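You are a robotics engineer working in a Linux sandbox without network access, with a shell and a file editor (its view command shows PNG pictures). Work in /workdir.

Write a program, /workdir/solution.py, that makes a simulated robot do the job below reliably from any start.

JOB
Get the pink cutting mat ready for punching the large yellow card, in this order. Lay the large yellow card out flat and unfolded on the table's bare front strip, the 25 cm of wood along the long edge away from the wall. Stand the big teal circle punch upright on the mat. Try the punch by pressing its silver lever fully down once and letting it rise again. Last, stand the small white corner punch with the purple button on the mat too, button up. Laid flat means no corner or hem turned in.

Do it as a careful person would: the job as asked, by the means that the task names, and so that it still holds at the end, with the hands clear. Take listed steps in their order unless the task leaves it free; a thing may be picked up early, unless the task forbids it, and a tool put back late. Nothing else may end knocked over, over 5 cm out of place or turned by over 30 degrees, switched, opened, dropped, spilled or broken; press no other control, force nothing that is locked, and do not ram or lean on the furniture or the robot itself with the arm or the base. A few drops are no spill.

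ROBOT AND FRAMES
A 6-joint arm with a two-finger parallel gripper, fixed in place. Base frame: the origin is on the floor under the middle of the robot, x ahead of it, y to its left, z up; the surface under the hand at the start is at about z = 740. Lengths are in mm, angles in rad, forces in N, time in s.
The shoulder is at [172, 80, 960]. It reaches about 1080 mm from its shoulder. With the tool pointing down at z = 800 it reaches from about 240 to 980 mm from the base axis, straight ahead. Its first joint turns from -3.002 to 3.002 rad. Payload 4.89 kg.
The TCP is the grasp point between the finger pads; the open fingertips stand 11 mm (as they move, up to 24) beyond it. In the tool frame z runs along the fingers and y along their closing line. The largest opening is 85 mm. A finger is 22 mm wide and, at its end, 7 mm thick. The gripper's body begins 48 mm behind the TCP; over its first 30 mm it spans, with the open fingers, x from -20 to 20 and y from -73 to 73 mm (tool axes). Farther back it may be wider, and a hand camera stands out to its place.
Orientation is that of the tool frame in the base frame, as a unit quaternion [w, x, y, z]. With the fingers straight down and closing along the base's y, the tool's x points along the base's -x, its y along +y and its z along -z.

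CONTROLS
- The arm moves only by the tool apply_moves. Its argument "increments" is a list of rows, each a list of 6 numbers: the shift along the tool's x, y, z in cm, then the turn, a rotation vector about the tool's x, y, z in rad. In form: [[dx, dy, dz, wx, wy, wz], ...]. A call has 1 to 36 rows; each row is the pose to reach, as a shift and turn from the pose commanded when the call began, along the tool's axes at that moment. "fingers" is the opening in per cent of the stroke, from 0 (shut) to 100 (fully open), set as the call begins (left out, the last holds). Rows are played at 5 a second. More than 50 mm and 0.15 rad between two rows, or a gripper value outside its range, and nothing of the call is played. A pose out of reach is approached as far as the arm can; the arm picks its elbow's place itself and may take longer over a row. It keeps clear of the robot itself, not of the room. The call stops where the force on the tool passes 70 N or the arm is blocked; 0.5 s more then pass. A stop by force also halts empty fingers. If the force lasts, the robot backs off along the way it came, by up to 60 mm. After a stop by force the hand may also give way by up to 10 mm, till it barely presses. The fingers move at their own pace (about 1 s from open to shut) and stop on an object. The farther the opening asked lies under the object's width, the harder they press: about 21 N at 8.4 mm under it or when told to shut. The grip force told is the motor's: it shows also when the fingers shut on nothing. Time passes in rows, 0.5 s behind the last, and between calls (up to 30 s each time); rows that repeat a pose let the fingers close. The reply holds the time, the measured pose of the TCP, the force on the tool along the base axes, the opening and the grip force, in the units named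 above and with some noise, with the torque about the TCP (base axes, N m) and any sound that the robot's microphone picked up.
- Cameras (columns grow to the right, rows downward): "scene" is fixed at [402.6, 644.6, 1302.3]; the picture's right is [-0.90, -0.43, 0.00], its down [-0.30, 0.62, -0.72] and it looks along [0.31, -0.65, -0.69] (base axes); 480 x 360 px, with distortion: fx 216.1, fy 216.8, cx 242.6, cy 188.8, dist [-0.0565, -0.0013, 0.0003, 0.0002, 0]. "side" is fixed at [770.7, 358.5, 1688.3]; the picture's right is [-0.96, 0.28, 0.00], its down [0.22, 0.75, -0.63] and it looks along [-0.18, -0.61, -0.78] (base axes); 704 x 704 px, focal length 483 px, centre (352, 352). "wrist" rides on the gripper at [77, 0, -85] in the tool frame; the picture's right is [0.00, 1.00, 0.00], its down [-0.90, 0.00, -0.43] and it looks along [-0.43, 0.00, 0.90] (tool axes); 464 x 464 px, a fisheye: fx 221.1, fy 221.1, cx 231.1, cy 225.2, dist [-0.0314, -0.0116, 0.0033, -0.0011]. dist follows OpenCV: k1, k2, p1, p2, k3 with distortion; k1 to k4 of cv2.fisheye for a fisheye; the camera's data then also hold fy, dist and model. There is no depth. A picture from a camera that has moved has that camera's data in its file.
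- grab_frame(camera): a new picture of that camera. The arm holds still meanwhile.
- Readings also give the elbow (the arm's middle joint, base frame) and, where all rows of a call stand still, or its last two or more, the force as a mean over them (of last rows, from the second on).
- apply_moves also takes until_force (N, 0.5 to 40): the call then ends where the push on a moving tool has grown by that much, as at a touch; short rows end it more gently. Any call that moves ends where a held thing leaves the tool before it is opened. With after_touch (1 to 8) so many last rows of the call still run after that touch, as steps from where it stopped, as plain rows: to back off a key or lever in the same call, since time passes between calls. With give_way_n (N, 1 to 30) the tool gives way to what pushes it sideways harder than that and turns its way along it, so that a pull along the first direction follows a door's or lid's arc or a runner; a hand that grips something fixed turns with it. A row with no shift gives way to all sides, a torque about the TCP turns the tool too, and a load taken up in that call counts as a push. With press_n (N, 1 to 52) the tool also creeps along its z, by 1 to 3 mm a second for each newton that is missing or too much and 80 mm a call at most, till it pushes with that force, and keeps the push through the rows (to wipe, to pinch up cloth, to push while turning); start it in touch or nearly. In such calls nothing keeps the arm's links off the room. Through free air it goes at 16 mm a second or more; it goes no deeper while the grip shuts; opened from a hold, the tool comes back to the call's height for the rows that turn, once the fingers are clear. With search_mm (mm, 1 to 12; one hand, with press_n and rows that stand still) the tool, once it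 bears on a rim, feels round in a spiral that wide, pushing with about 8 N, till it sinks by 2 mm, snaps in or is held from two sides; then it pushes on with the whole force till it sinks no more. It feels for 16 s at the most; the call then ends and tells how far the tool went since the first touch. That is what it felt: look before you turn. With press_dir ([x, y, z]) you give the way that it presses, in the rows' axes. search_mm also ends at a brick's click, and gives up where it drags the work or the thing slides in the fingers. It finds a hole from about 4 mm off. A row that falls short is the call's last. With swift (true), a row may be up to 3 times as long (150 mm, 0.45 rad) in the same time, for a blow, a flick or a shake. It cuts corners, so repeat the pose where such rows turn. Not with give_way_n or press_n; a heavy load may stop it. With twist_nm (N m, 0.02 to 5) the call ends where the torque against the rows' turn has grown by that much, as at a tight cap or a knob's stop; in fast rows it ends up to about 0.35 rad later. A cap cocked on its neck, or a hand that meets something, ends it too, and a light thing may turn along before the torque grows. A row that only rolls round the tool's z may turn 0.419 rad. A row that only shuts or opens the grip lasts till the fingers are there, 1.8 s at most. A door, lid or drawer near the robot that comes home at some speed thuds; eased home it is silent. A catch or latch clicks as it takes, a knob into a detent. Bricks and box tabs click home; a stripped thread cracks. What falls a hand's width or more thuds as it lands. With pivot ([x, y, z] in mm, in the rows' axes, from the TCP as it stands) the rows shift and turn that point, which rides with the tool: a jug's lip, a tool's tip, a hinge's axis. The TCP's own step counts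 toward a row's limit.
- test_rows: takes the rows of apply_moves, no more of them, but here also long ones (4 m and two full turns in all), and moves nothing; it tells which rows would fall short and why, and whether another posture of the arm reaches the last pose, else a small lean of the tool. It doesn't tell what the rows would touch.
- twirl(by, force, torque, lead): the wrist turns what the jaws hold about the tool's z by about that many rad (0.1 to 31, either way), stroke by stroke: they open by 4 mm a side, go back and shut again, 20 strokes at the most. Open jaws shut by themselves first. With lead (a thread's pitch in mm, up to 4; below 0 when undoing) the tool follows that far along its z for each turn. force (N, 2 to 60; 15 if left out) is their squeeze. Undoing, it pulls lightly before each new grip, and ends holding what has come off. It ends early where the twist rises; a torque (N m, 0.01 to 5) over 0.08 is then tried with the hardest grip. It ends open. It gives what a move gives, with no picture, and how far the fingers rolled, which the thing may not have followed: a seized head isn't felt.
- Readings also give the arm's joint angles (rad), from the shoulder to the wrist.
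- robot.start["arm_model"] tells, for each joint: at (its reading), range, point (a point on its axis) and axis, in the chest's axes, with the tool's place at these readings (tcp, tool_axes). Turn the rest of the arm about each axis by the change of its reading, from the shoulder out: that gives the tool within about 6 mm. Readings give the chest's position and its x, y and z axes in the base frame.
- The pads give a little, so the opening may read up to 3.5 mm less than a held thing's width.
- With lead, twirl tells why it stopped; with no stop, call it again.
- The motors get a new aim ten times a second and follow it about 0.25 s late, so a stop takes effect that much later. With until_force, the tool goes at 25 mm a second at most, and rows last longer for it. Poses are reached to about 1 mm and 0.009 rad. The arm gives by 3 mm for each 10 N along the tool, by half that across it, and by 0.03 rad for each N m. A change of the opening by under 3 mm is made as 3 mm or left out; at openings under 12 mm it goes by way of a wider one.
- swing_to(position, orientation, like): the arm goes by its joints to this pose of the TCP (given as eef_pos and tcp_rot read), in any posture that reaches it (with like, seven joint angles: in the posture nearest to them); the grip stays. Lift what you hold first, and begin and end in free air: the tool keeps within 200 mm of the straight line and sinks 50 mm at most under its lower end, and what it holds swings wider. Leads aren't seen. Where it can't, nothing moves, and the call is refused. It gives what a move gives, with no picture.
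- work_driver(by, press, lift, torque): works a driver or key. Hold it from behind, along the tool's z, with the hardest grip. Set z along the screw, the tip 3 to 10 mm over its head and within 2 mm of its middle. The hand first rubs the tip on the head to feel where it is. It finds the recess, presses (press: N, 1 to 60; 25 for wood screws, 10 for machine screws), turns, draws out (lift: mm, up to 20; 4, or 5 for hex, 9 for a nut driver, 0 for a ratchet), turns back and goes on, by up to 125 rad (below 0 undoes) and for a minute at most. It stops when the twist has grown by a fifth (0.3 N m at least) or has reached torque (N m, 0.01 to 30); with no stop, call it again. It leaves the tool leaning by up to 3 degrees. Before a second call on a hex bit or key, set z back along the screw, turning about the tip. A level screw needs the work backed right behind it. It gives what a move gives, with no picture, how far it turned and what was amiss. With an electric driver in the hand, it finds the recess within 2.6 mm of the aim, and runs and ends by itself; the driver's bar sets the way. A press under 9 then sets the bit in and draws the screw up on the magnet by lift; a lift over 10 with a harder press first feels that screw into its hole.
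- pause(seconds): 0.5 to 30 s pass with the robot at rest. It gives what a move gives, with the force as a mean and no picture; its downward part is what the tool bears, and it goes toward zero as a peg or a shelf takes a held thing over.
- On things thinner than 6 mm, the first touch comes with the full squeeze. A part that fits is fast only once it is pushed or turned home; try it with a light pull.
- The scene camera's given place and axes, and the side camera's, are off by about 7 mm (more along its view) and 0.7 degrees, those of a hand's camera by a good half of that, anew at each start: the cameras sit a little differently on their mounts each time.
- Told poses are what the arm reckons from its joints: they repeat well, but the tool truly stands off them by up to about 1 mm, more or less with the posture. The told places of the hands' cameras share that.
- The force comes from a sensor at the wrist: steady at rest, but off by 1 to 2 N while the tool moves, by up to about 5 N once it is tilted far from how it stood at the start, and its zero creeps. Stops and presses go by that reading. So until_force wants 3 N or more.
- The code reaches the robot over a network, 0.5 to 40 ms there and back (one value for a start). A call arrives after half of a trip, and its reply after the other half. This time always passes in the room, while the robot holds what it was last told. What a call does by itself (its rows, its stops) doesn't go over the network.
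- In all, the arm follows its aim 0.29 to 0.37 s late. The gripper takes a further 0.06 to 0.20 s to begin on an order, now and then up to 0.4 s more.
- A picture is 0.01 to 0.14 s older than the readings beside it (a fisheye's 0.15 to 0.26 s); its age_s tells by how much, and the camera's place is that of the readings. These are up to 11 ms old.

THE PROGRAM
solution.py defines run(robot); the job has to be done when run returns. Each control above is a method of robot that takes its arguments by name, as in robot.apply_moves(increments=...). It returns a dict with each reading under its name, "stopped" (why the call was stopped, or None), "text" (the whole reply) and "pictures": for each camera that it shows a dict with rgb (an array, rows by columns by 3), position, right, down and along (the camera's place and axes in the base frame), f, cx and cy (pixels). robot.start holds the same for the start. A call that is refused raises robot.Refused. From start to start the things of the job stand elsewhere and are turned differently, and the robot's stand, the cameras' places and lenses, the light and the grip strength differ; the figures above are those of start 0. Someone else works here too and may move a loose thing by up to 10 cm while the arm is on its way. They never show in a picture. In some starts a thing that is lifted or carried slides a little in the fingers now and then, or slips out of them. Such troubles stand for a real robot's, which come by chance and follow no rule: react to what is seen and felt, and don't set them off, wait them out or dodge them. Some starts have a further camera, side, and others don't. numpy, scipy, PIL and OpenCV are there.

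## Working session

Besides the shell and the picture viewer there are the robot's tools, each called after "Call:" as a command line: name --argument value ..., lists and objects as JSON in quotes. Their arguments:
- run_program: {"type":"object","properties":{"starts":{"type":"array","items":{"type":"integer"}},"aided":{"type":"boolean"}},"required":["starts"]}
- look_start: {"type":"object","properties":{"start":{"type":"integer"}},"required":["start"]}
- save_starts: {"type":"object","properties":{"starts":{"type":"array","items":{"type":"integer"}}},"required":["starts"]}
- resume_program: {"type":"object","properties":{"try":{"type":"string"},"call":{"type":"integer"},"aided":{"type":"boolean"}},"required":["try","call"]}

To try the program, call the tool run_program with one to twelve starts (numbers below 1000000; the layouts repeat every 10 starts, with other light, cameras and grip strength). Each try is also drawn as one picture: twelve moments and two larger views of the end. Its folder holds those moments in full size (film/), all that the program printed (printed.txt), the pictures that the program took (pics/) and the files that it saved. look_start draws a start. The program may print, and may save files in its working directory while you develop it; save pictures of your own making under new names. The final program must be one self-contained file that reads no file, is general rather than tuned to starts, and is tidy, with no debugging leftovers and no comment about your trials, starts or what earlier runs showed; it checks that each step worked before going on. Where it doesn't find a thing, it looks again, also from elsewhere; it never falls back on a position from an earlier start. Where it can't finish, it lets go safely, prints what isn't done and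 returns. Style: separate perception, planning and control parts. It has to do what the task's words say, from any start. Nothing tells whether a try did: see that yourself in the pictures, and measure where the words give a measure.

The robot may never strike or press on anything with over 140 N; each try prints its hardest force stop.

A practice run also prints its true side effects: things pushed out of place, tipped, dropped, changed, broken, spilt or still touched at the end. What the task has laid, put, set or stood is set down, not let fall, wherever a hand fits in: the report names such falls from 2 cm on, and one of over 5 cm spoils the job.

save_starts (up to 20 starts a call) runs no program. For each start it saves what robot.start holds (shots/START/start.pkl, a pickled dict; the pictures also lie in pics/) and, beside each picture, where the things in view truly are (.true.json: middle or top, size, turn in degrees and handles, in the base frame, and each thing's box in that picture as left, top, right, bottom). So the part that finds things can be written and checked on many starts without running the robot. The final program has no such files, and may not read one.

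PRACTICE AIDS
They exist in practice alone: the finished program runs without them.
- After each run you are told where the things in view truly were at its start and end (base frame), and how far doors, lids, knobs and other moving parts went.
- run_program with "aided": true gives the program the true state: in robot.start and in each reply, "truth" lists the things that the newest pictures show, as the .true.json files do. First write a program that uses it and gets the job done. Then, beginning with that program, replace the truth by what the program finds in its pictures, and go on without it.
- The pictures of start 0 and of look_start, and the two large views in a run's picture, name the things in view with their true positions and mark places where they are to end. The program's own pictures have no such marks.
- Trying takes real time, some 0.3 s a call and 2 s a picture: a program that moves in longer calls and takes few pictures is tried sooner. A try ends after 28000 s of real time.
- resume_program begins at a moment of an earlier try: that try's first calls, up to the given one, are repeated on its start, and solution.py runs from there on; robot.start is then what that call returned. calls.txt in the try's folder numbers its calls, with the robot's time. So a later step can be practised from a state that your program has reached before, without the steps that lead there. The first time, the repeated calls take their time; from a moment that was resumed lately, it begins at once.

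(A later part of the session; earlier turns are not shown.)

View /workdir/m_side0.png

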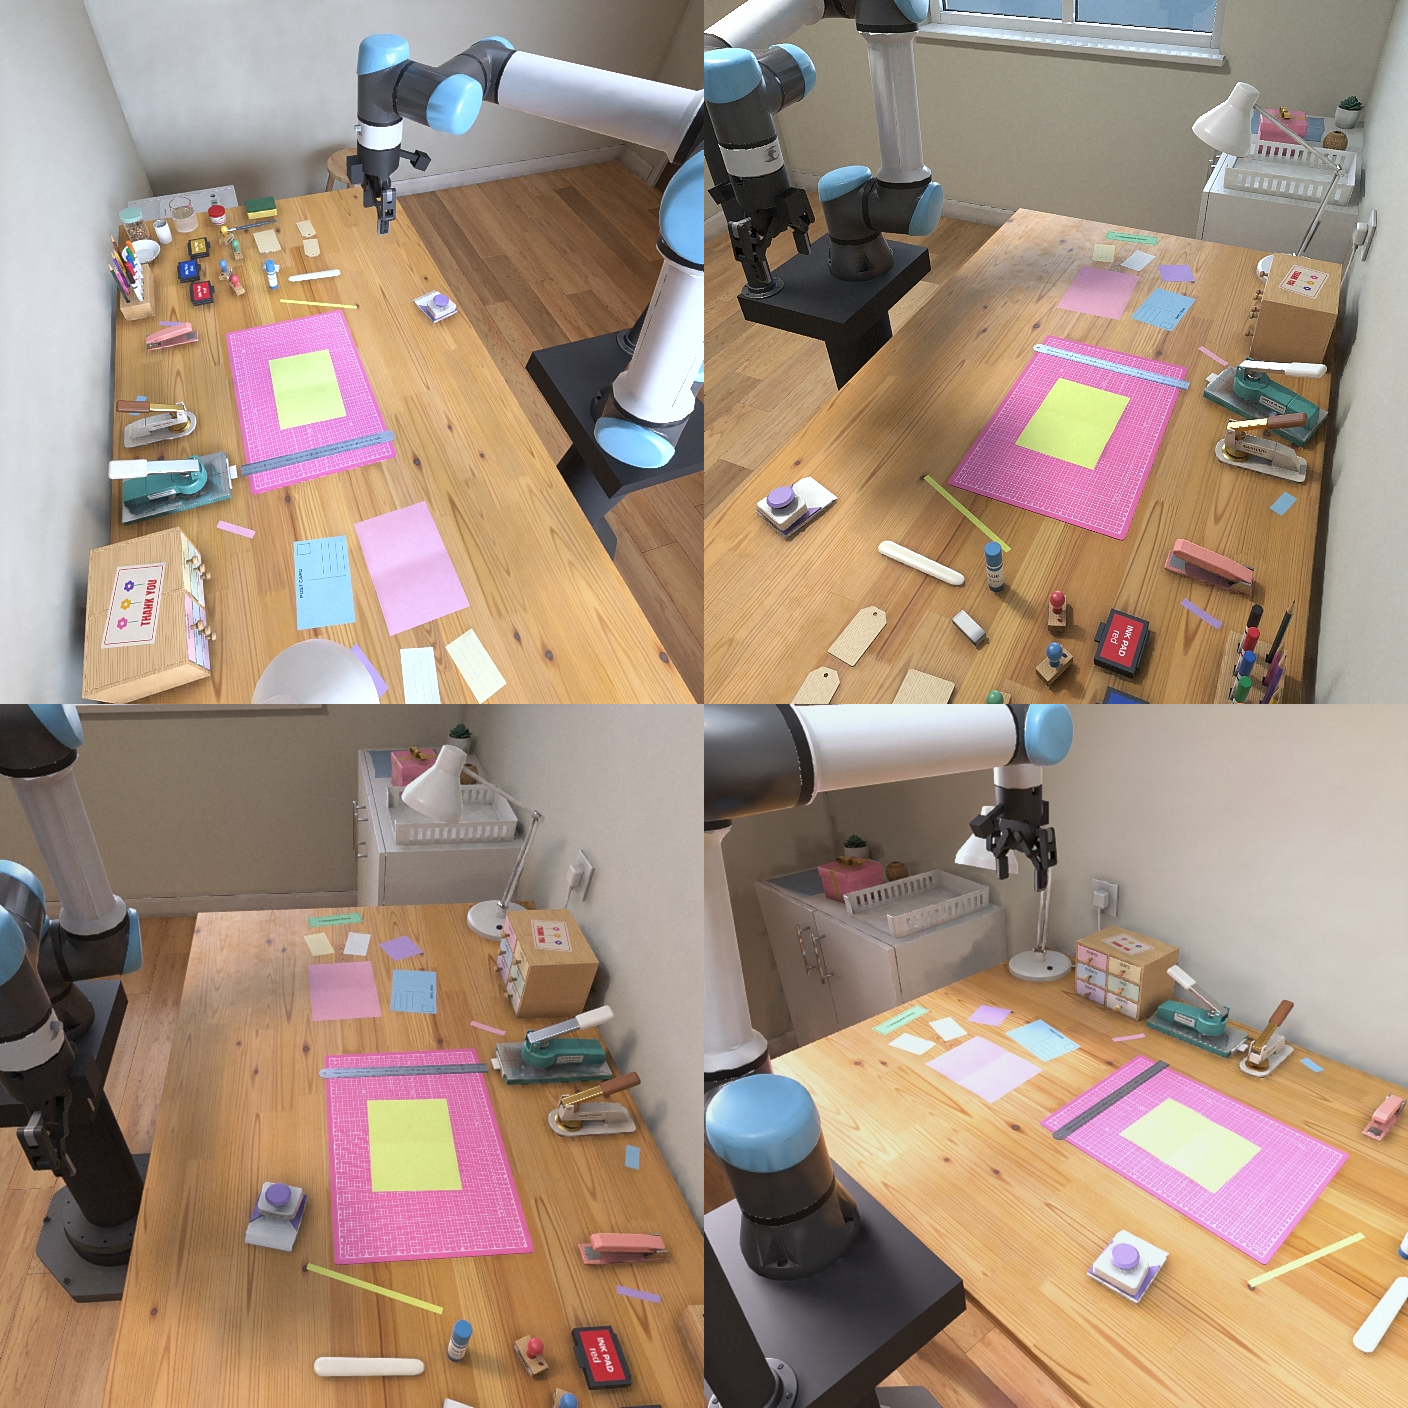

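View /workdir/m_side4.png

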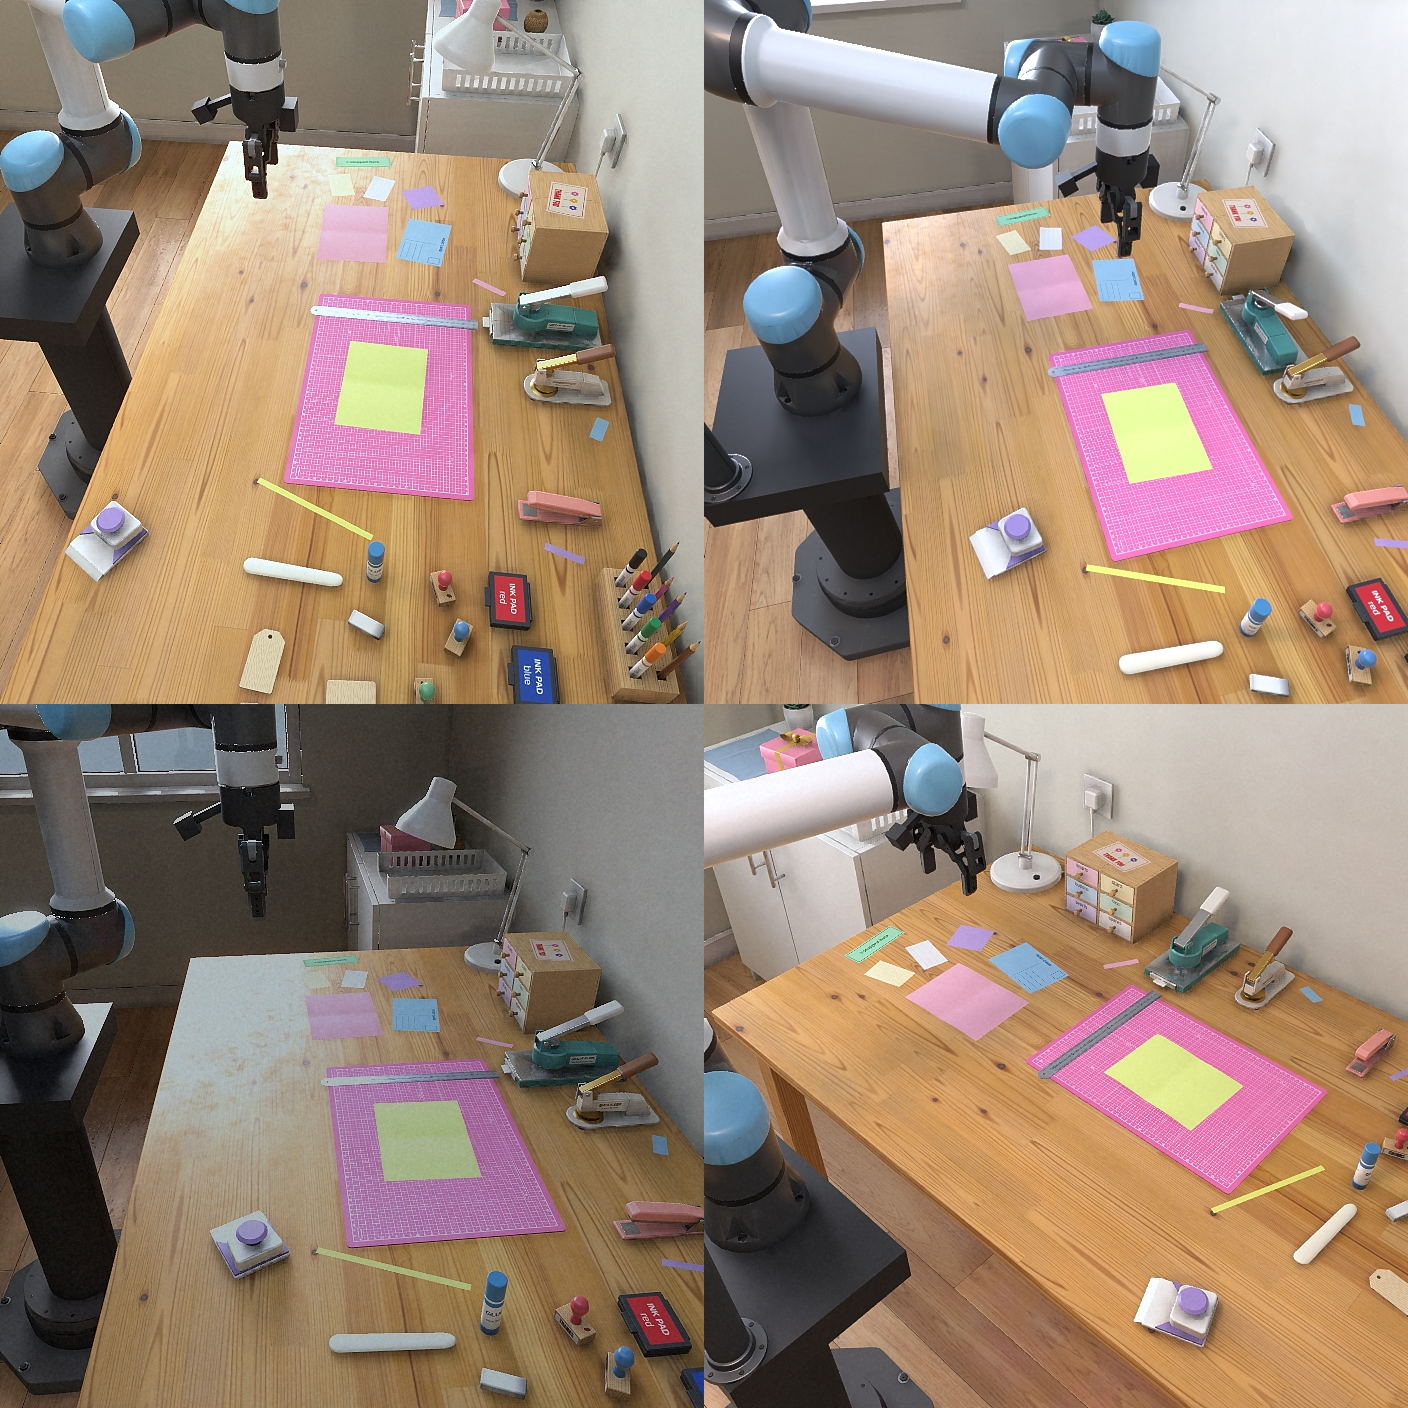

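```bash
mkdir -p /workdir/dev; cd /workdir; cat > dev/lib0.py <<'E'
import numpy as np, cv2, pickle
from scipy.spatial.transform import Rotation as Rot

def quat_to_R(q): return Rot.from_quat([q[1],q[2],q[3],q[0]]).as_matrix()
def R_to_quat(R):
    q=Rot.from_matrix(R).as_quat(); return [float(q[3]),float(q[0]),float(q[1]),float(q[2])]
DOWN=np.diag([-1.,1,-1])
def Rz(a): return Rot.from_euler('z',a).as_matrix()
def tool_R(yaw=0.,pitch=0.):
    # pitch>0: fingers lean forward (toward heading yaw)
    return Rz(yaw)@Rot.from_euler('y',-pitch).as_matrix()@DOWN
class Arm:
    def __init__(s,robot):
        s.r=robot; s.take(robot.start)
    def take(s,rep):
        s.last=rep
        if 'eef_pos' in rep:
            s.p=np.array(rep['eef_pos'],float); s.R=quat_to_R(rep['tcp_rot'])
        return rep
    def rows(s,p,R,step=40,ang=0.12):
        dp=s.R.T@(np.array(p,float)-s.p); rv=Rot.from_matrix(s.R.T@R).as_rotvec()
        n=int(max(1,np.ceil(np.linalg.norm(dp)/step),np.ceil(np.linalg.norm(rv)/ang)))
        return [list(dp*k/n/10)+list(rv*k/n) for k in range(1,n+1)]
    def go(s,p,R=None,step=40,ang=0.12,hold=0,**kw):
        if R is None: R=s.R
        while True:
            rows=s.rows(p,R,step,ang)
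            rows+= [rows[-1]]*hold
            rep=s.take(s.r.apply_moves(increments=[[float(x) for x in r] for r in rows[:36]],**kw))
            if len(rows)<=36 or rep['stopped']: return rep
    def grip(s,pc,n=3): return s.take(s.r.apply_moves(increments=[[0]*6]*n,fingers=pc))
    def pic(s,cam='wrist'):
        return s.r.grab_frame(camera=cam)
def truth(rep):
    T={}
    for t in rep['truth']: T.setdefault(t['name'],[]).append(t)
    return T
E
cat > dev/s1.py <<'E'
def run(robot):
    a=Arm(robot)
    print(type(robot.start['truth']), str(robot.start['truth'])[:300])
    T=truth(robot.start)
    P=np.array(T['circle punch'][0]['centre']); C=np.array(T['corner rounder'][0]['centre'])
    def look(target,yaw,pitch,d):
        R=tool_R(yaw,pitch)
        ax=R@np.array([-0.43,0,0.9]); 
        cam=target-ax*d
        p=cam-R@np.array([77,0,-85.])
        rep=a.go(p,R); print(p.round(),rep['stopped'],rep['eef_pos'], list(rep.keys()), list(rep.get('pictures',{}))) 
        r=a.pic(); 
    look(P+[0,0,30],0,0.3,300)
    print(a.last['text'])
    look(P+[-20,0,30],0,0.6,220)
    look(P+[0,0,30],0.7,0.4,260)
    look(P+[0,0,30],-0.7,0.4,260)
    a.go([600,-300,1050],tool_R())
    look(C,0,-0.2,230)
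    look(C,0.0,0.3,200)
    look(C,1.2,0.3,200)
    look(C,-1.2,0.3,200)
    look(np.array([690,-300,742.]),0,0,260)
    r=a.pic('scene'); print(r.keys(), r['text'])
E
cat dev/lib0.py dev/s1.py > solution.py
```

```text
(no output)
```

Call:
run_program --starts '[0]' --aided true

```text
start 0: the program ran to its end; ended at 29 s after 20 calls; force stops 0; side effects: none; picture: runs/002_start0/film.png
truly, at the start (base frame, mm): perforated card middle [693.0, -304.0, 744.0], its own corners [[622.0, -201.0, 742.0], [614.0, -401.0, 742.0], [764.0, -407.0, 742.0], [772.0, -207.0, 742.0]], 100% lying open; table front strip top [360.0, -300.0, 740.0], turned -90.0 degrees; circle punch middle [997.0, -130.0, 781.0], turned -90.0 degrees; pink cutting mat top [700.0, -300.0, 742.0], turned -90.0 degrees; circle punch lever middle [1021.0, -130.0, 850.0], turned to -0.0 degrees (shut 0.0, open 24.0); corner rounder middle [300.0, -467.0, 755.0], turned 15.0 degrees; corner rounder button middle [295.0, -448.0, 779.0], slid to -0.0 (shut 0.0, open 8.0); paper strip middle [600.0, -564.0, 740.0], its own corners [[502.0, -528.0, 740.0], [695.0, -610.0, 740.0], [699.0, -601.0, 740.0], [505.0, -519.0, 740.0]], 100% lying open; cutting mat middle [700.0, -300.0, 741.0], turned -90.0 degrees
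truly, at the end (base frame, mm): perforated card middle [693.0, -304.0, 744.0], its own corners [[622.0, -201.0, 742.0], [614.0, -401.0, 742.0], [764.0, -407.0, 742.0], [772.0, -207.0, 742.0]], 100% lying open; table front strip top [360.0, -300.0, 740.0], turned -90.0 degrees; circle punch middle [997.0, -130.0, 781.0], turned -90.0 degrees; pink cutting mat top [700.0, -300.0, 742.0], turned -90.0 degrees; circle punch lever middle [1021.0, -130.0, 850.0], turned to -0.0 degrees (shut 0.0, open 24.0); corner rounder middle [300.0, -467.0, 755.0], turned 15.0 degrees; cutting mat middle [700.0, -300.0, 741.0], turned -90.0 degrees; steel ruler middle [701.0, -129.0, 742.0], turned 179.0 degrees; paper strip middle [600.0, -564.0, 740.0], its own corners [[502.0, -528.0, 740.0], [695.0, -610.0, 740.0], [699.0, -601.0, 740.0], [505.0, -519.0, 740.0]], 100% lying open; embosser upper die middle [985.0, -280.0, 767.0], slid to -0.0 (shut 0.0, open 4.0); punch drawer middle [939.0, -130.0, 748.0], slid to 0.0 (shut 0.0, open 92.0); circle punch ram middle [965.0, -130.0, 777.0], slid to -0.0 (shut 0.0, open 4.0); glue stick cap middle [705.0, -665.0, 816.0], turned -90.0 degrees; embosser lever middle [1029.0, -280.0, 835.0], turned to -0.0 degrees (shut 0.0, open 28.0); glue stick middle [705.0, -665.0, 778.0], turned -90.0 degrees; seal embosser middle [1026.0, -280.0, 774.0], turned -90.0 degrees
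truly, parts that move: circle punch lever turns from 0 (shut) to 24 (open) degrees: -0 at the start, -0 to -0 on the way, -0 at the end; corner rounder button slides from 0 (shut) to 8 (open) mm: -0 at the start, -0 to -0 on the way, -0 at the end; circle punch ram slides from 0 (shut) to 4 (open) mm: -0 at the start, -0 to -0 on the way, -0 at the end; punch drawer slides from 0 (shut) to 92 (open) mm: 0 at the start, 0 to 0 on the way, 0 at the end; embosser lever turns from 0 (shut) to 28 (open) degrees: -0 at the start, -0 to -0 on the way, -0 at the end; stars drawer slides from 0 (shut) to 100 (open) mm: 0 at the start, 0 to 0 on the way, 0 at the end; embosser upper die slides from 0 (shut) to 4 (open) mm: -0 at the start, -0 to -0 on the way, -0 at the end; tags drawer slides from 0 (shut) to 100 (open) mm: 0 at the start, 0 to 0 on the way, 0 at the end
[-0.344, 0.733, 0.0, 1.091, 2.107, 1.473, -0.332]
elbow: [329.9, -88.9, 1276.0]
joints allow a turn about the tool's z of: [3.316, -2.618]
chest position: [-0.1, 0.0, 960.0]
chest axes: [[1.0, 0.0, 0.0001], [0.0, 1.0, 0.0], [-0.0001, 0.0, 1.0]]
[ 899. -130.  894.] None [900.0, -129.9, 892.7] ['stopped', 'text', 'clock', 'eef_pos', 'tcp_rot', 'force', 'torque', 'finger_gap', 'finger_force', 'joint angles', 'elbow', "joints allow a turn about the tool's z of", 'chest position', 'chest axes', 'truth', 'pictures'] []
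[ 928. -188.  935.] None [928.8, -187.8, 934.9] ['stopped', 'text', 'clock', 'eef_pos', 'tcp_rot', 'force', 'torque', 'finger_gap', 'finger_force', 'joint angles', 'elbow', "joints allow a turn about the tool's z of", 'chest position', 'chest axes', 'truth', 'pictures'] []
[928. -72. 935.] None [928.2, -71.5, 934.6] ['stopped', 'text', 'clock', 'eef_pos', 'tcp_rot', 'force', 'torque', 'finger_gap', 'finger_force', 'joint angles', 'elbow', "joints allow a turn about the tool's z of", 'chest position', 'chest axes', 'truth', 'pictures'] []
[ 303. -467.  879.] None [301.8, -466.6, 880.1] ['stopped', 'text', 'clock', 'eef_pos', 'tcp_rot', 'force', 'torque', 'finger_gap', 'finger_force', 'joint angles', 'elbow', "joints allow a turn about the tool's z of", 'chest position', 'chest axes', 'truth', 'pictures'] []
[ 263. -467.  843.] None [263.9, -466.9, 843.6] ['stopped', 'text', 'clock', 'eef_pos', 'tcp_rot', 'force', 'torque', 'finger_gap', 'finger_force', 'joint angles', 'elbow', "joints allow a turn about the tool's z of", 'chest position', 'chest axes', 'truth', 'pictures'] []
[ 287. -501.  843.] None [286.0, -500.8, 843.0] ['stopped', 'text', 'clock', 'eef_pos', 'tcp_rot', 'force', 'torque', 'finger_gap', 'finger_force', 'joint angles', 'elbow', "joints allow a turn about the tool's z of", 'chest position', 'chest axes', 'truth', 'pictures'] []
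[ 287. -433.  843.] None [287.2, -433.0, 843.7] ['stopped', 'text', 'clock', 'eef_pos', 'tcp_rot', 'force', 'torque', 'finger_gap', 'finger_force', 'joint angles', 'elbow', "joints allow a turn about the tool's z of", 'chest position', 'chest axes', 'truth', 'pictures'] []
[ 655. -300.  891.] None [654.3, -299.7, 889.9] ['stopped', 'text', 'clock', 'eef_pos', 'tcp_rot', 'force', 'torque', 'finger_gap', 'finger_force', 'joint angles', 'elbow', "joints allow a turn about the tool's z of", 'chest position', 'chest axes', 'truth', 'pictures'] []
dict_keys(['stopped', 'text', 'taken', 'truth', 'pictures']) taken
```

```bash
cd /workdir; ls runs/002_start0 runs/002_start0/*/; cat runs/002_start0/printed.txt | head -20 | cut -c1-300; cat runs/002_start0/calls.txt | cut -c1-150; cat > dev/mont.py <<'E'
import sys,cv2,numpy as np
def mont(files,out,cols=3,scale=1.0,crop=None):
    ims=[]
    for f in files:
        im=cv2.imread(f) if isinstance(f,str) else f
        if crop: im=im[crop[1]:crop[3],crop[0]:crop[2]]
        ims.append(cv2.resize(im,None,fx=scale,fy=scale,interpolation=cv2.INTER_CUBIC if scale>1 else cv2.INTER_AREA))
    h=max(i.shape[0] for i in ims);w=max(i.shape[1] for i in ims)
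    rows=(len(ims)+cols-1)//cols
    M=np.zeros((rows*h,cols*w,3),np.uint8)
    for k,i in enumerate(ims): M[k//cols*h:k//cols*h+i.shape[0],k%cols*w:k%cols*w+i.shape[1]]=i
    cv2.imwrite(out,M)
if __name__=='__main__':
    out,cols,scale=sys.argv[1],int(sys.argv[2]),float(sys.argv[3])
    mont(sys.argv[4:],out,cols,scale)
E
python3 -c "
import sys,glob;sys.path.insert(0,'dev')
from mont import mont
f=sorted(glob.glob('runs/002_start0/pics/*wrist.png'));print(f)
mont(f[-9:-5],'m.png',2,2.5,(90,90,370,350))
mont(f[-5:-1],'m2.png',2,2.5,(110,110,350,330))
"
```

```text
runs/002_start0:
calls.txt
film
film.png
pics
printed.txt
solution.py

runs/002_start0/film/:
00_0s.png
01_6s.png
02_6s.png
03_11s.png
04_11s.png
05_17s.png
06_17s.png
07_26s.png
08_26s.png
09_29s.png
10_29s.png
11_29s.png

runs/002_start0/pics/:
000_scene.json
000_scene.png
000_side.json
000_side.png
000_wrist.json
000_wrist.png
002_wrist.json
002_wrist.png
005_wrist.json
005_wrist.png
007_wrist.json
007_wrist.png
010_wrist.json
010_wrist.png
014_wrist.json
014_wrist.png
016_wrist.json
016_wrist.png
018_wrist.json
018_wrist.png
021_wrist.json
021_wrist.png
023_wrist.json
023_wrist.png
024_scene.json
024_scene.png
<class 'list'> [{'name': 'perforated card', 'centre': [693.0, -304.0, 744.0], 'corners': [[772.0, -207.0, 742.0], [622.0, -201.0, 742.0], [614.0, -401.0, 742.0], [764.0, -407.0, 742.0]], 'top_z': 745.0, 'own_corners': [[622.0, -201.0, 742.0], [614.0, -401.0, 742.0], [764.0, -407.0, 742.0], [772.0, -
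[ 893. -130.  972.] None [891.6, -130.1, 973.5] ['stopped', 'text', 'clock', 'eef_pos', 'tcp_rot', 'force', 'torque', 'finger_gap', 'finger_force', 'joint angles', 'elbow', "joints allow a turn about the tool's z of", 'chest position', 'chest axes', 'truth', 'pictures'] []
clock: 4.1
eef_pos: [891.6, -130.1, 973.5]
tcp_rot: [0.148, -0.002, 0.989, -0.001]
force: [-1.1, 0.0, -1.1]
torque: [0.0, -0.2, 0.01]
finger_gap: 85.3
finger_force: 0.0
joint angles: [-0.344, 0.733, 0.0, 1.091, 2.107, 1.473, -0.332]
elbow: [329.9, -88.9, 1276.0]
joints allow a turn about the tool's z of: [3.316, -2.618]
chest position: [-0.1, 0.0, 960.0]
chest axes: [[1.0, 0.0, 0.0001], [0.0, 1.0, 0.0], [-0.0001, 0.0, 1.0]]
[ 899. -130.  894.] None [900.0, -129.9, 892.7] ['stopped', 'text', 'clock', 'eef_pos', 'tcp_rot', 'force', 'torque', 'finger_gap', 'finger_force', 'joint angles', 'elbow', "joints allow a turn about the tool's z of", 'chest position', 'chest axes', 'truth', 'pictures'] []
[ 928. -188.  935.] None [928.8, -187.8, 934.9] ['stopped', 'text', 'clock', 'eef_pos', 'tcp_rot', 'force', 'torque', 'finger_gap', 'finger_force', 'joint angles', 'elbow', "joints allow a turn about the tool's z of", 'chest position', 'chest axes', 'truth', 'pictures'] []
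[928. -72. 935.] None [928.2, -71.5, 934.6] ['stopped', 'text', 'clock', 'eef_pos', 'tcp_rot', 'force', 'torque', 'finger_gap', 'finger_force', 'joint angles', 'elbow', "joints allow a turn about the tool's z of", 'chest position', 'chest axes', 'truth', 'pictures'] []
[ 303. -467.  879.] None [301.8, -466.6, 880.1] ['stopped', 'text', 'clock', 'eef_pos', 'tcp_rot', 'force', 'torque', 'finger_gap', 'finger_force', 'joint angles', 'elbow', "joints allow a turn about the tool's z of", 'chest position', 'chest axes', 'truth', 'pictures'] []
[ 263. -467.  843.] None [263.9, -466.9, 843.6] ['stopped', 'text', 'clock', 'eef_pos', 'tcp_rot', 'force', 'torque', 'finger_gap', 'finger_force', 'joint angles', 'elbow', "joints allow a turn about the tool's z of", 'chest position', 'chest axes', 'truth', 'pictures'] []
[ 287. -501.  843.] None [286.0, -500.8, 843.0] ['stopped', 'text', 'clock', 'eef_pos', 'tcp_rot', 'force', 'torque', 'finger_gap', 'finger_force', 'joint angles', 'elbow', "joints allow a turn about the tool's z of", 'chest position', 'chest axes', 'truth', 'pictures'] []
1 4.1 s apply_moves
2 4.1 s grab_frame
3 6.2 s apply_moves
4 6.2 s grab_frame
5 8.2 s apply_moves
6 8.2 s grab_frame
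7 11.2 s apply_moves
8 11.2 s grab_frame
9 14.0 s apply_moves
10 16.6 s apply_moves
11 16.6 s grab_frame
12 18.3 s apply_moves
13 18.3 s grab_frame
14 20.9 s apply_moves
15 20.9 s grab_frame
16 25.5 s apply_moves
17 25.5 s grab_frame
18 29.3 s apply_moves
19 29.3 s grab_frame
20 29.3 s grab_frame
['runs/002_start0/pics/000_wrist.png', 'runs/002_start0/pics/002_wrist.png', 'runs/002_start0/pics/005_wrist.png', 'runs/002_start0/pics/007_wrist.png', 'runs/002_start0/pics/010_wrist.png', 'runs/002_start0/pics/014_wrist.png', 'runs/002_start0/pics/016_wrist.png', 'runs/002_start0/pics/018_wrist.png', 'runs/002_start0/pics/021_wrist.png', 'runs/002_start0/pics/023_wrist.png']
```

View /workdir/m.png

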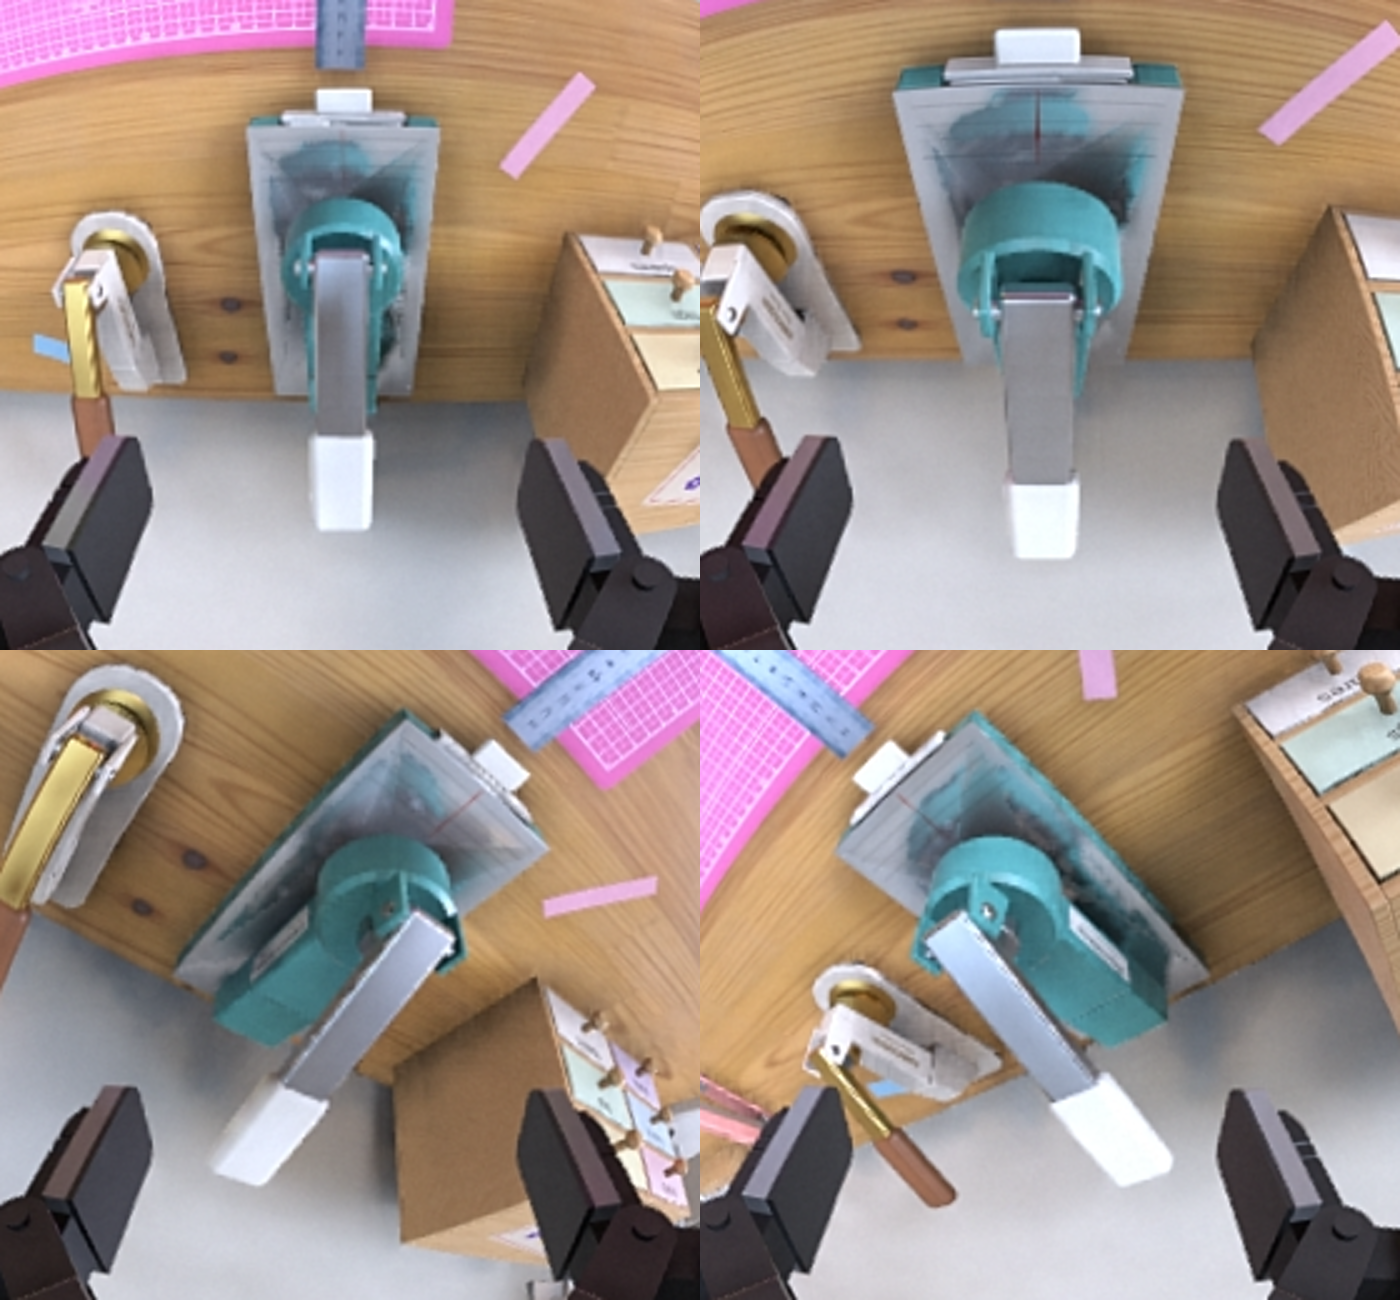

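View /workdir/m2.png

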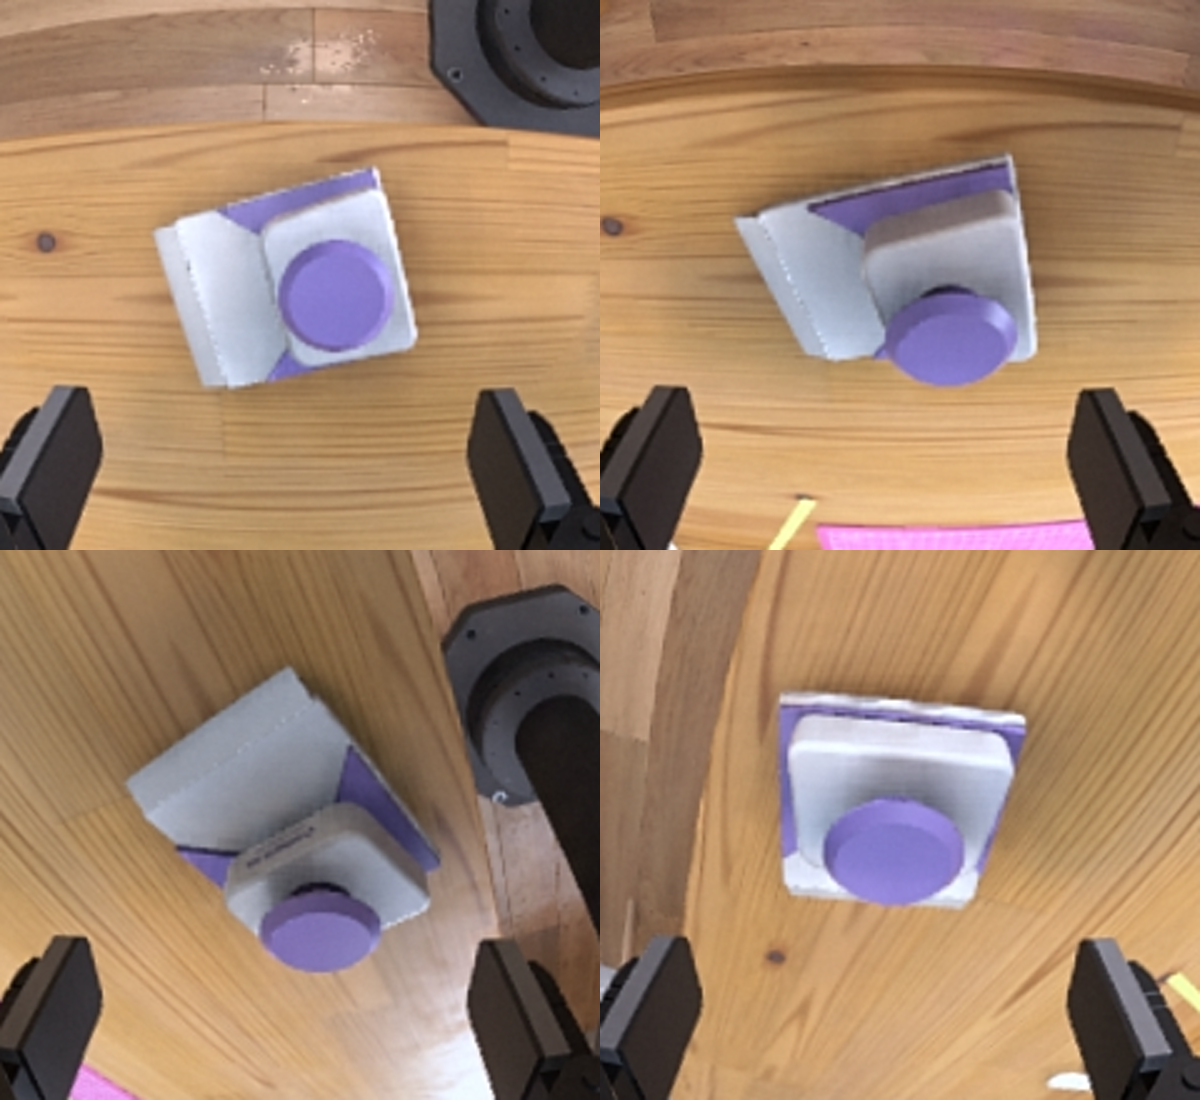

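```bash
cd /workdir; cat > dev/s1.py <<'E'
def run(robot):
    a=Arm(robot)
    T=truth(robot.start)
    P=np.array(T['circle punch'][0]['centre']); C=np.array(T['corner rounder'][0]['centre'])
    def at(p,yaw,pitch,cams=('wrist',)):
        rep=a.go(p,tool_R(yaw,pitch)); print(p,rep['stopped'],rep['eef_pos'],rep['joint angles'])
        for c in cams: a.pic(c)
    at([750,-65,1000],0,0.4)
    at([870,-65,830],0,0.9,('wrist','side'))
    at([850,-65,800],0,0.7)
    at([850,-120,840],0.4,0.7)
    at([850,-10,840],-0.4,0.7)
    at([930,-65,960],0,0.1)
    at([700,-200,960],0,0)
    at([450,-334,900],0,0,('wrist','side'))
    at([363,-230,830],-1.43,0.0)
    at([370,-270,810],-1.43,0.7)
    at([370,-230,900],-1.43,0.0)
    at([450,-334,900],-2.2,0.0)
    at([440,-325,810],-2.6,0.6)
    at([440,-325,900],-2.0,0.0)
    print(robot.test_rows(increments=[[-90,0,10,0,0,0]]))
E
cat dev/lib0.py dev/s1.py > solution.py
```

```text
(no output)
```

Call:
run_program --starts '[3]' --aided true

```text
start 3: the program ran to its end; ended at 29 s after 31 calls; force stops 0; side effects: none; picture: runs/003_start3/film.png
truly, at the start (base frame, mm): perforated card middle [643.0, -254.0, 744.0], its own corners [[572.0, -151.0, 742.0], [564.0, -351.0, 742.0], [714.0, -357.0, 742.0], [722.0, -157.0, 742.0]], 100% lying open; table front strip top [310.0, -250.0, 740.0], turned -90.0 degrees; circle punch middle [965.0, -65.0, 781.0], turned 2.0 degrees; pink cutting mat top [650.0, -250.0, 742.0], turned -90.0 degrees; circle punch lever middle [964.0, -41.0, 850.0], turned to -0.0 degrees (shut 0.0, open 24.0); corner rounder middle [363.0, -334.0, 755.0], turned 98.0 degrees; perforated card middle [545.0, 185.0, 742.0], its own corners [[467.0, 282.0, 740.0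], [474.0, 82.0, 740.0], [623.0, 88.0, 740.0], [617.0, 287.0, 740.0]], 100% lying open; postcard middle [705.0, 170.0, 740.0], its own corners [[667.0, 251.0, 740.0], [644.0, 105.0, 742.0], [743.0, 89.0, 740.0], [766.0, 235.0, 740.0]], 100% lying open; steel ruler middle [651.0, -79.0, 742.0], turned 179.0 degrees
truly, at the end (base frame, mm): perforated card middle [643.0, -254.0, 744.0], its own corners [[572.0, -151.0, 742.0], [564.0, -351.0, 742.0], [714.0, -357.0, 742.0], [722.0, -157.0, 742.0]], 100% lying open; table front strip top [310.0, -250.0, 740.0], turned -90.0 degrees; circle punch middle [965.0, -65.0, 781.0], turned 2.0 degrees; pink cutting mat top [650.0, -250.0, 742.0], turned -90.0 degrees; circle punch lever middle [964.0, -41.0, 850.0], turned to -0.0 degrees (shut 0.0, open 24.0); corner rounder middle [363.0, -334.0, 755.0], turned 98.0 degrees; corner rounder button middle [343.0, -337.0, 779.0], slid to -0.0 (shut 0.0, open 8.0); paper strip middle [550.0, -514.0, 740.0], its own corners [[452.0, -478.0, 740.0], [645.0, -560.0, 740.0], [649.0, -551.0, 740.0], [455.0, -469.0, 740.0]], 100% lying open; cutting mat middle [650.0, -250.0, 741.0], turned -90.0 degrees; paper folding stick middle [535.0, -625.0, 743.0], turned -4.0 degrees; steel ruler middle [651.0, -79.0, 742.0], turned 179.0 degrees; glue stick cap middle [655.0, -615.0, 816.0], turned -90.0 degrees; glue stick middle [655.0, -615.0, 778.0], turned -90.0 degrees; eraser middle [650.0, -690.0, 745.0], turned -22.0 degrees
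truly, parts that move: circle punch lever turns from 0 (shut) to 24 (open) degrees: -0 at the start, -0 to -0 on the way, -0 at the end; circle punch ram slides from 0 (shut) to 4 (open) mm: -0 at the start, -0 to -0 on the way, -0 at the end; stars drawer slides from 0 (shut) to 100 (open) mm: 0 at the start, 0 to 0 on the way, 0 at the end; embosser lever turns from 0 (shut) to 28 (open) degrees: -0 at the start, -0 to -0 on the way, -0 at the end; punch drawer slides from 0 (shut) to 92 (open) mm: 0 at the start, 0 to 0 on the way, 0 at the end; embosser upper die slides from 0 (shut) to 4 (open) mm: -0 at the start, -0 to -0 on the way, -0 at the end; tags drawer slides from 0 (shut) to 100 (open) mm: 0 at the start, 0 to 0 on the way, 0 at the end; spares drawer slides from 0 (shut) to 100 (open) mm: 0 at the start, 0 to 0 on the way, 0 at the end
joint 3 at its end (1 is at the shoulder); short by 252.0 mm and 0.0 rad; no clear posture reaches the last pose from here)', 'truth': [{'name': 'perforated card', 'centre': [643.0, -254.0, 744.0], 'corners': [[722.0, -157.0, 742.0], [572.0, -151.0, 742.0], [564.0, -351.0, 742.0], [714.0, -357.0, 742.0]], 'top_z': 745.0, 'own_corners': [[572.0, -151.0, 742.0], [564.0, -351.0, 742.0], [714.0, -357.0, 742.0], [722.0, -157.0, 742.0]], 'lies_open': 1.0}, {'name': 'table front strip', 'top': [310.0, -250.0, 740.0], 'size': [1440.0, 230.0], 'yaw': -90.0}, {'name': 'circle punch', 'centre': [965.0, -65.0, 781.0], 'size': [100.0, 205.0, 83.0], 'yaw': 2.0, 'tilt': 0, 'foot_top_z': [740.0, 823.0]}, {'name': 'pink cutting mat', 'top': [650.0, -250.0, 742.0], 'size': [420.0, 280.0], 'yaw': -90.0}, {'name': 'circle punch lever', 'centre': [964.0, -41.0, 850.0], 'handles': [[962.0, -8.0, 865.0]], 'moves': 'turns', 'axis': [-1.0, -0.04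, 0.0], 'pivot': [967.0, -117.0, 816.0], 'now': -0.0, 'shut_open': [0.0, 24.0]}, {'name': 'corner rounder', 'centre': [363.0, -334.0, 755.0], 'size': [80.0, 100.0, 30.0], 'yaw': 98.0, 'tilt': 0, 'foot_top_z': [740.0, 770.0]}, {'name': 'corner rounder button', 'centre': [343.0, -337.0, 779.0], 'moves': 'slides', 'axis': [0.0, 0.0, -1.0], 'now': -0.0, 'shut_open': [0.0, 8.0]}, {'name': 'paper strip', 'centre': [550.0, -514.0, 740.0], 'corners': [[649.0, -551.0, 740.0], [455.0, -469.0, 740.0], [452.0, -478.0, 740.0], [645.0, -560.0, 740.0]], 'top_z': 740.0, 'own_corners': [[452.0, -478.0, 740.0], [645.0, -560.0, 740.0], [649.0, -551.0, 740.0], [455.0, -469.0, 740.0]], 'lies_open': 1.0}, {'name': 'cutting mat', 'centre': [650.0, -250.0, 741.0], 'size': [450.0, 310.0, 2.0], 'yaw': -90.0, 'tilt': 0, 'foot_top_z': [740.0, 742.0]}, {'name': 'paper folding stick', 'centre': [535.0, -625.0, 743.0], 'size': [150.0, 25.0, 7.0], 'yaw': -4.0, 'tilt': 3, 'foot_top_z': [739.0, 748.0]}, {'name': 'steel ruler', 'centre': [651.0, -79.0, 742.0], 'size': [335.0, 25.0, 1.0], 'yaw': 179.0, 'tilt': 0, 'foot_top_z': [742.0, 743.0]}, {'name': 'glue stick cap', 'centre': [655.0, -615.0, 816.0], 'size': [24.0, 24.0, 27.0], 'yaw': -90.0, 'tilt': 0, 'foot_top_z': [802.0, 829.0]}, {'name': 'glue stick', 'centre': [655.0, -615.0, 778.0], 'size': [23.0, 23.0, 77.0], 'yaw': -90.0, 'tilt': 0, 'foot_top_z': [740.0, 817.0]}, {'name': 'eraser', 'centre': [650.0, -690.0, 745.0], 'size': [50.0, 20.0, 11.0], 'yaw': -22.0, 'tilt': 0, 'foot_top_z': [740.0, 751.0]}], 'pictures': {}}
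```

```bash
cd /workdir; cut -c1-400 runs/003_start3/printed.txt; python3 -c "
import sys,glob;sys.path.insert(0,'dev')
from mont import mont
f=sorted(glob.glob('runs/003_start3/pics/*wrist.png'));print(f)
mont(f[2:6],'m.png',2,2,(60,40,410,380))
mont([f[9],f[10],f[13],f[14]],'m2.png',2,2,(60,40,410,340))
f=sorted(glob.glob('runs/003_start3/pics/*side.png'));print(f)
mont(f[1:],'m3.png',2,1)
"
```

```text
[750, -65, 1000] None [749.5, -64.5, 1000.4] [-0.333, 0.337, 0.0, 1.696, 2.409, 1.443, -0.312]
[870, -65, 830] None [869.9, -65.6, 830.0] [-0.321, 0.88, 0.0, 1.672, 3.424, 1.323, -0.201]
[850, -65, 800] None [850.3, -64.5, 799.6] [-0.312, 0.848, 0.0, 1.681, 3.213, 1.372, -0.237]
[850, -120, 840] None [850.7, -120.7, 840.0] [-0.475, 0.782, 0.0, 1.593, 2.864, 1.049, -0.745]
[850, -10, 840] None [849.9, -9.2, 839.2] [-0.127, 0.792, 0.0, 1.646, 3.124, 1.749, 0.202]
[930, -65, 960] None [930.6, -66.1, 959.2] [-0.236, 0.96, 0.0, 0.646, 1.696, 1.548, -0.234]
[700, -200, 960] None [699.1, -199.0, 960.2] [-0.504, 0.459, 0.0, 1.475, 1.937, 1.569, -0.503]
[450, -334, 900] None [449.9, -334.1, 900.9] [-0.972, 0.194, 0.0, 2.014, 2.203, 1.573, -0.97]
[363, -230, 830] None [362.8, -230.7, 829.8] [-1.011, 0.045, 0.0, 2.45, 2.499, 1.569, 0.421]
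[370, -270, 810] None [370.0, -269.4, 810.5] [-0.826, 0.51, 0.0, 2.655, 3.766, 1.946, 0.485]
[370, -230, 900] None [369.8, -229.7, 899.6] [-0.99, -0.115, 0.0, 2.349, 2.241, 1.576, 0.436]
[450, -334, 900] None [450.2, -334.2, 899.5] [-0.972, 0.199, 0.0, 2.012, 2.201, 1.571, 1.23]
[440, -325, 810] None [440.5, -325.4, 810.2] [-0.717, 0.485, 0.0, 1.981, 2.264, 2.135, 1.941]
[440, -325, 900] None [440.1, -325.5, 899.7] [-0.977, 0.166, 0.0, 2.056, 2.222, 1.576, 1.026]
{'stopped': None, 'text': 'would fall short: row 1 (row 1: joint 3 at its end (1 is at the shoulder); short by 252.0 mm and 0.0 rad; no clear posture reaches the last pose from here)', 'would fall short': 'row 1 (row 1: joint 3 at its end (1 is at the shoulder); short by 252.0 mm and 0.0 rad; no clear posture reaches the last pose from here)', 'truth': [{'name': 'perforated card', 'centre': [643.0
['runs/003_start3/pics/000_wrist.png', 'runs/003_start3/pics/002_wrist.png', 'runs/003_start3/pics/004_wrist.png', 'runs/003_start3/pics/008_wrist.png', 'runs/003_start3/pics/010_wrist.png', 'runs/003_start3/pics/012_wrist.png', 'runs/003_start3/pics/015_wrist.png', 'runs/003_start3/pics/017_wrist.png', 'runs/003_start3/pics/019_wrist.png', 'runs/003_start3/pics/023_wrist.png', 'runs/003_start3/pics/025_wrist.png', 'runs/003_start3/pics/027_wrist.png', 'runs/003_start3/pics/030_wrist.png', 'runs/003_start3/pics/032_wrist.png', 'runs/003_start3/pics/034_wrist.png']
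['runs/003_start3/pics/000_side.png', 'runs/003_start3/pics/005_side.png', 'runs/003_start3/pics/020_side.png']
```

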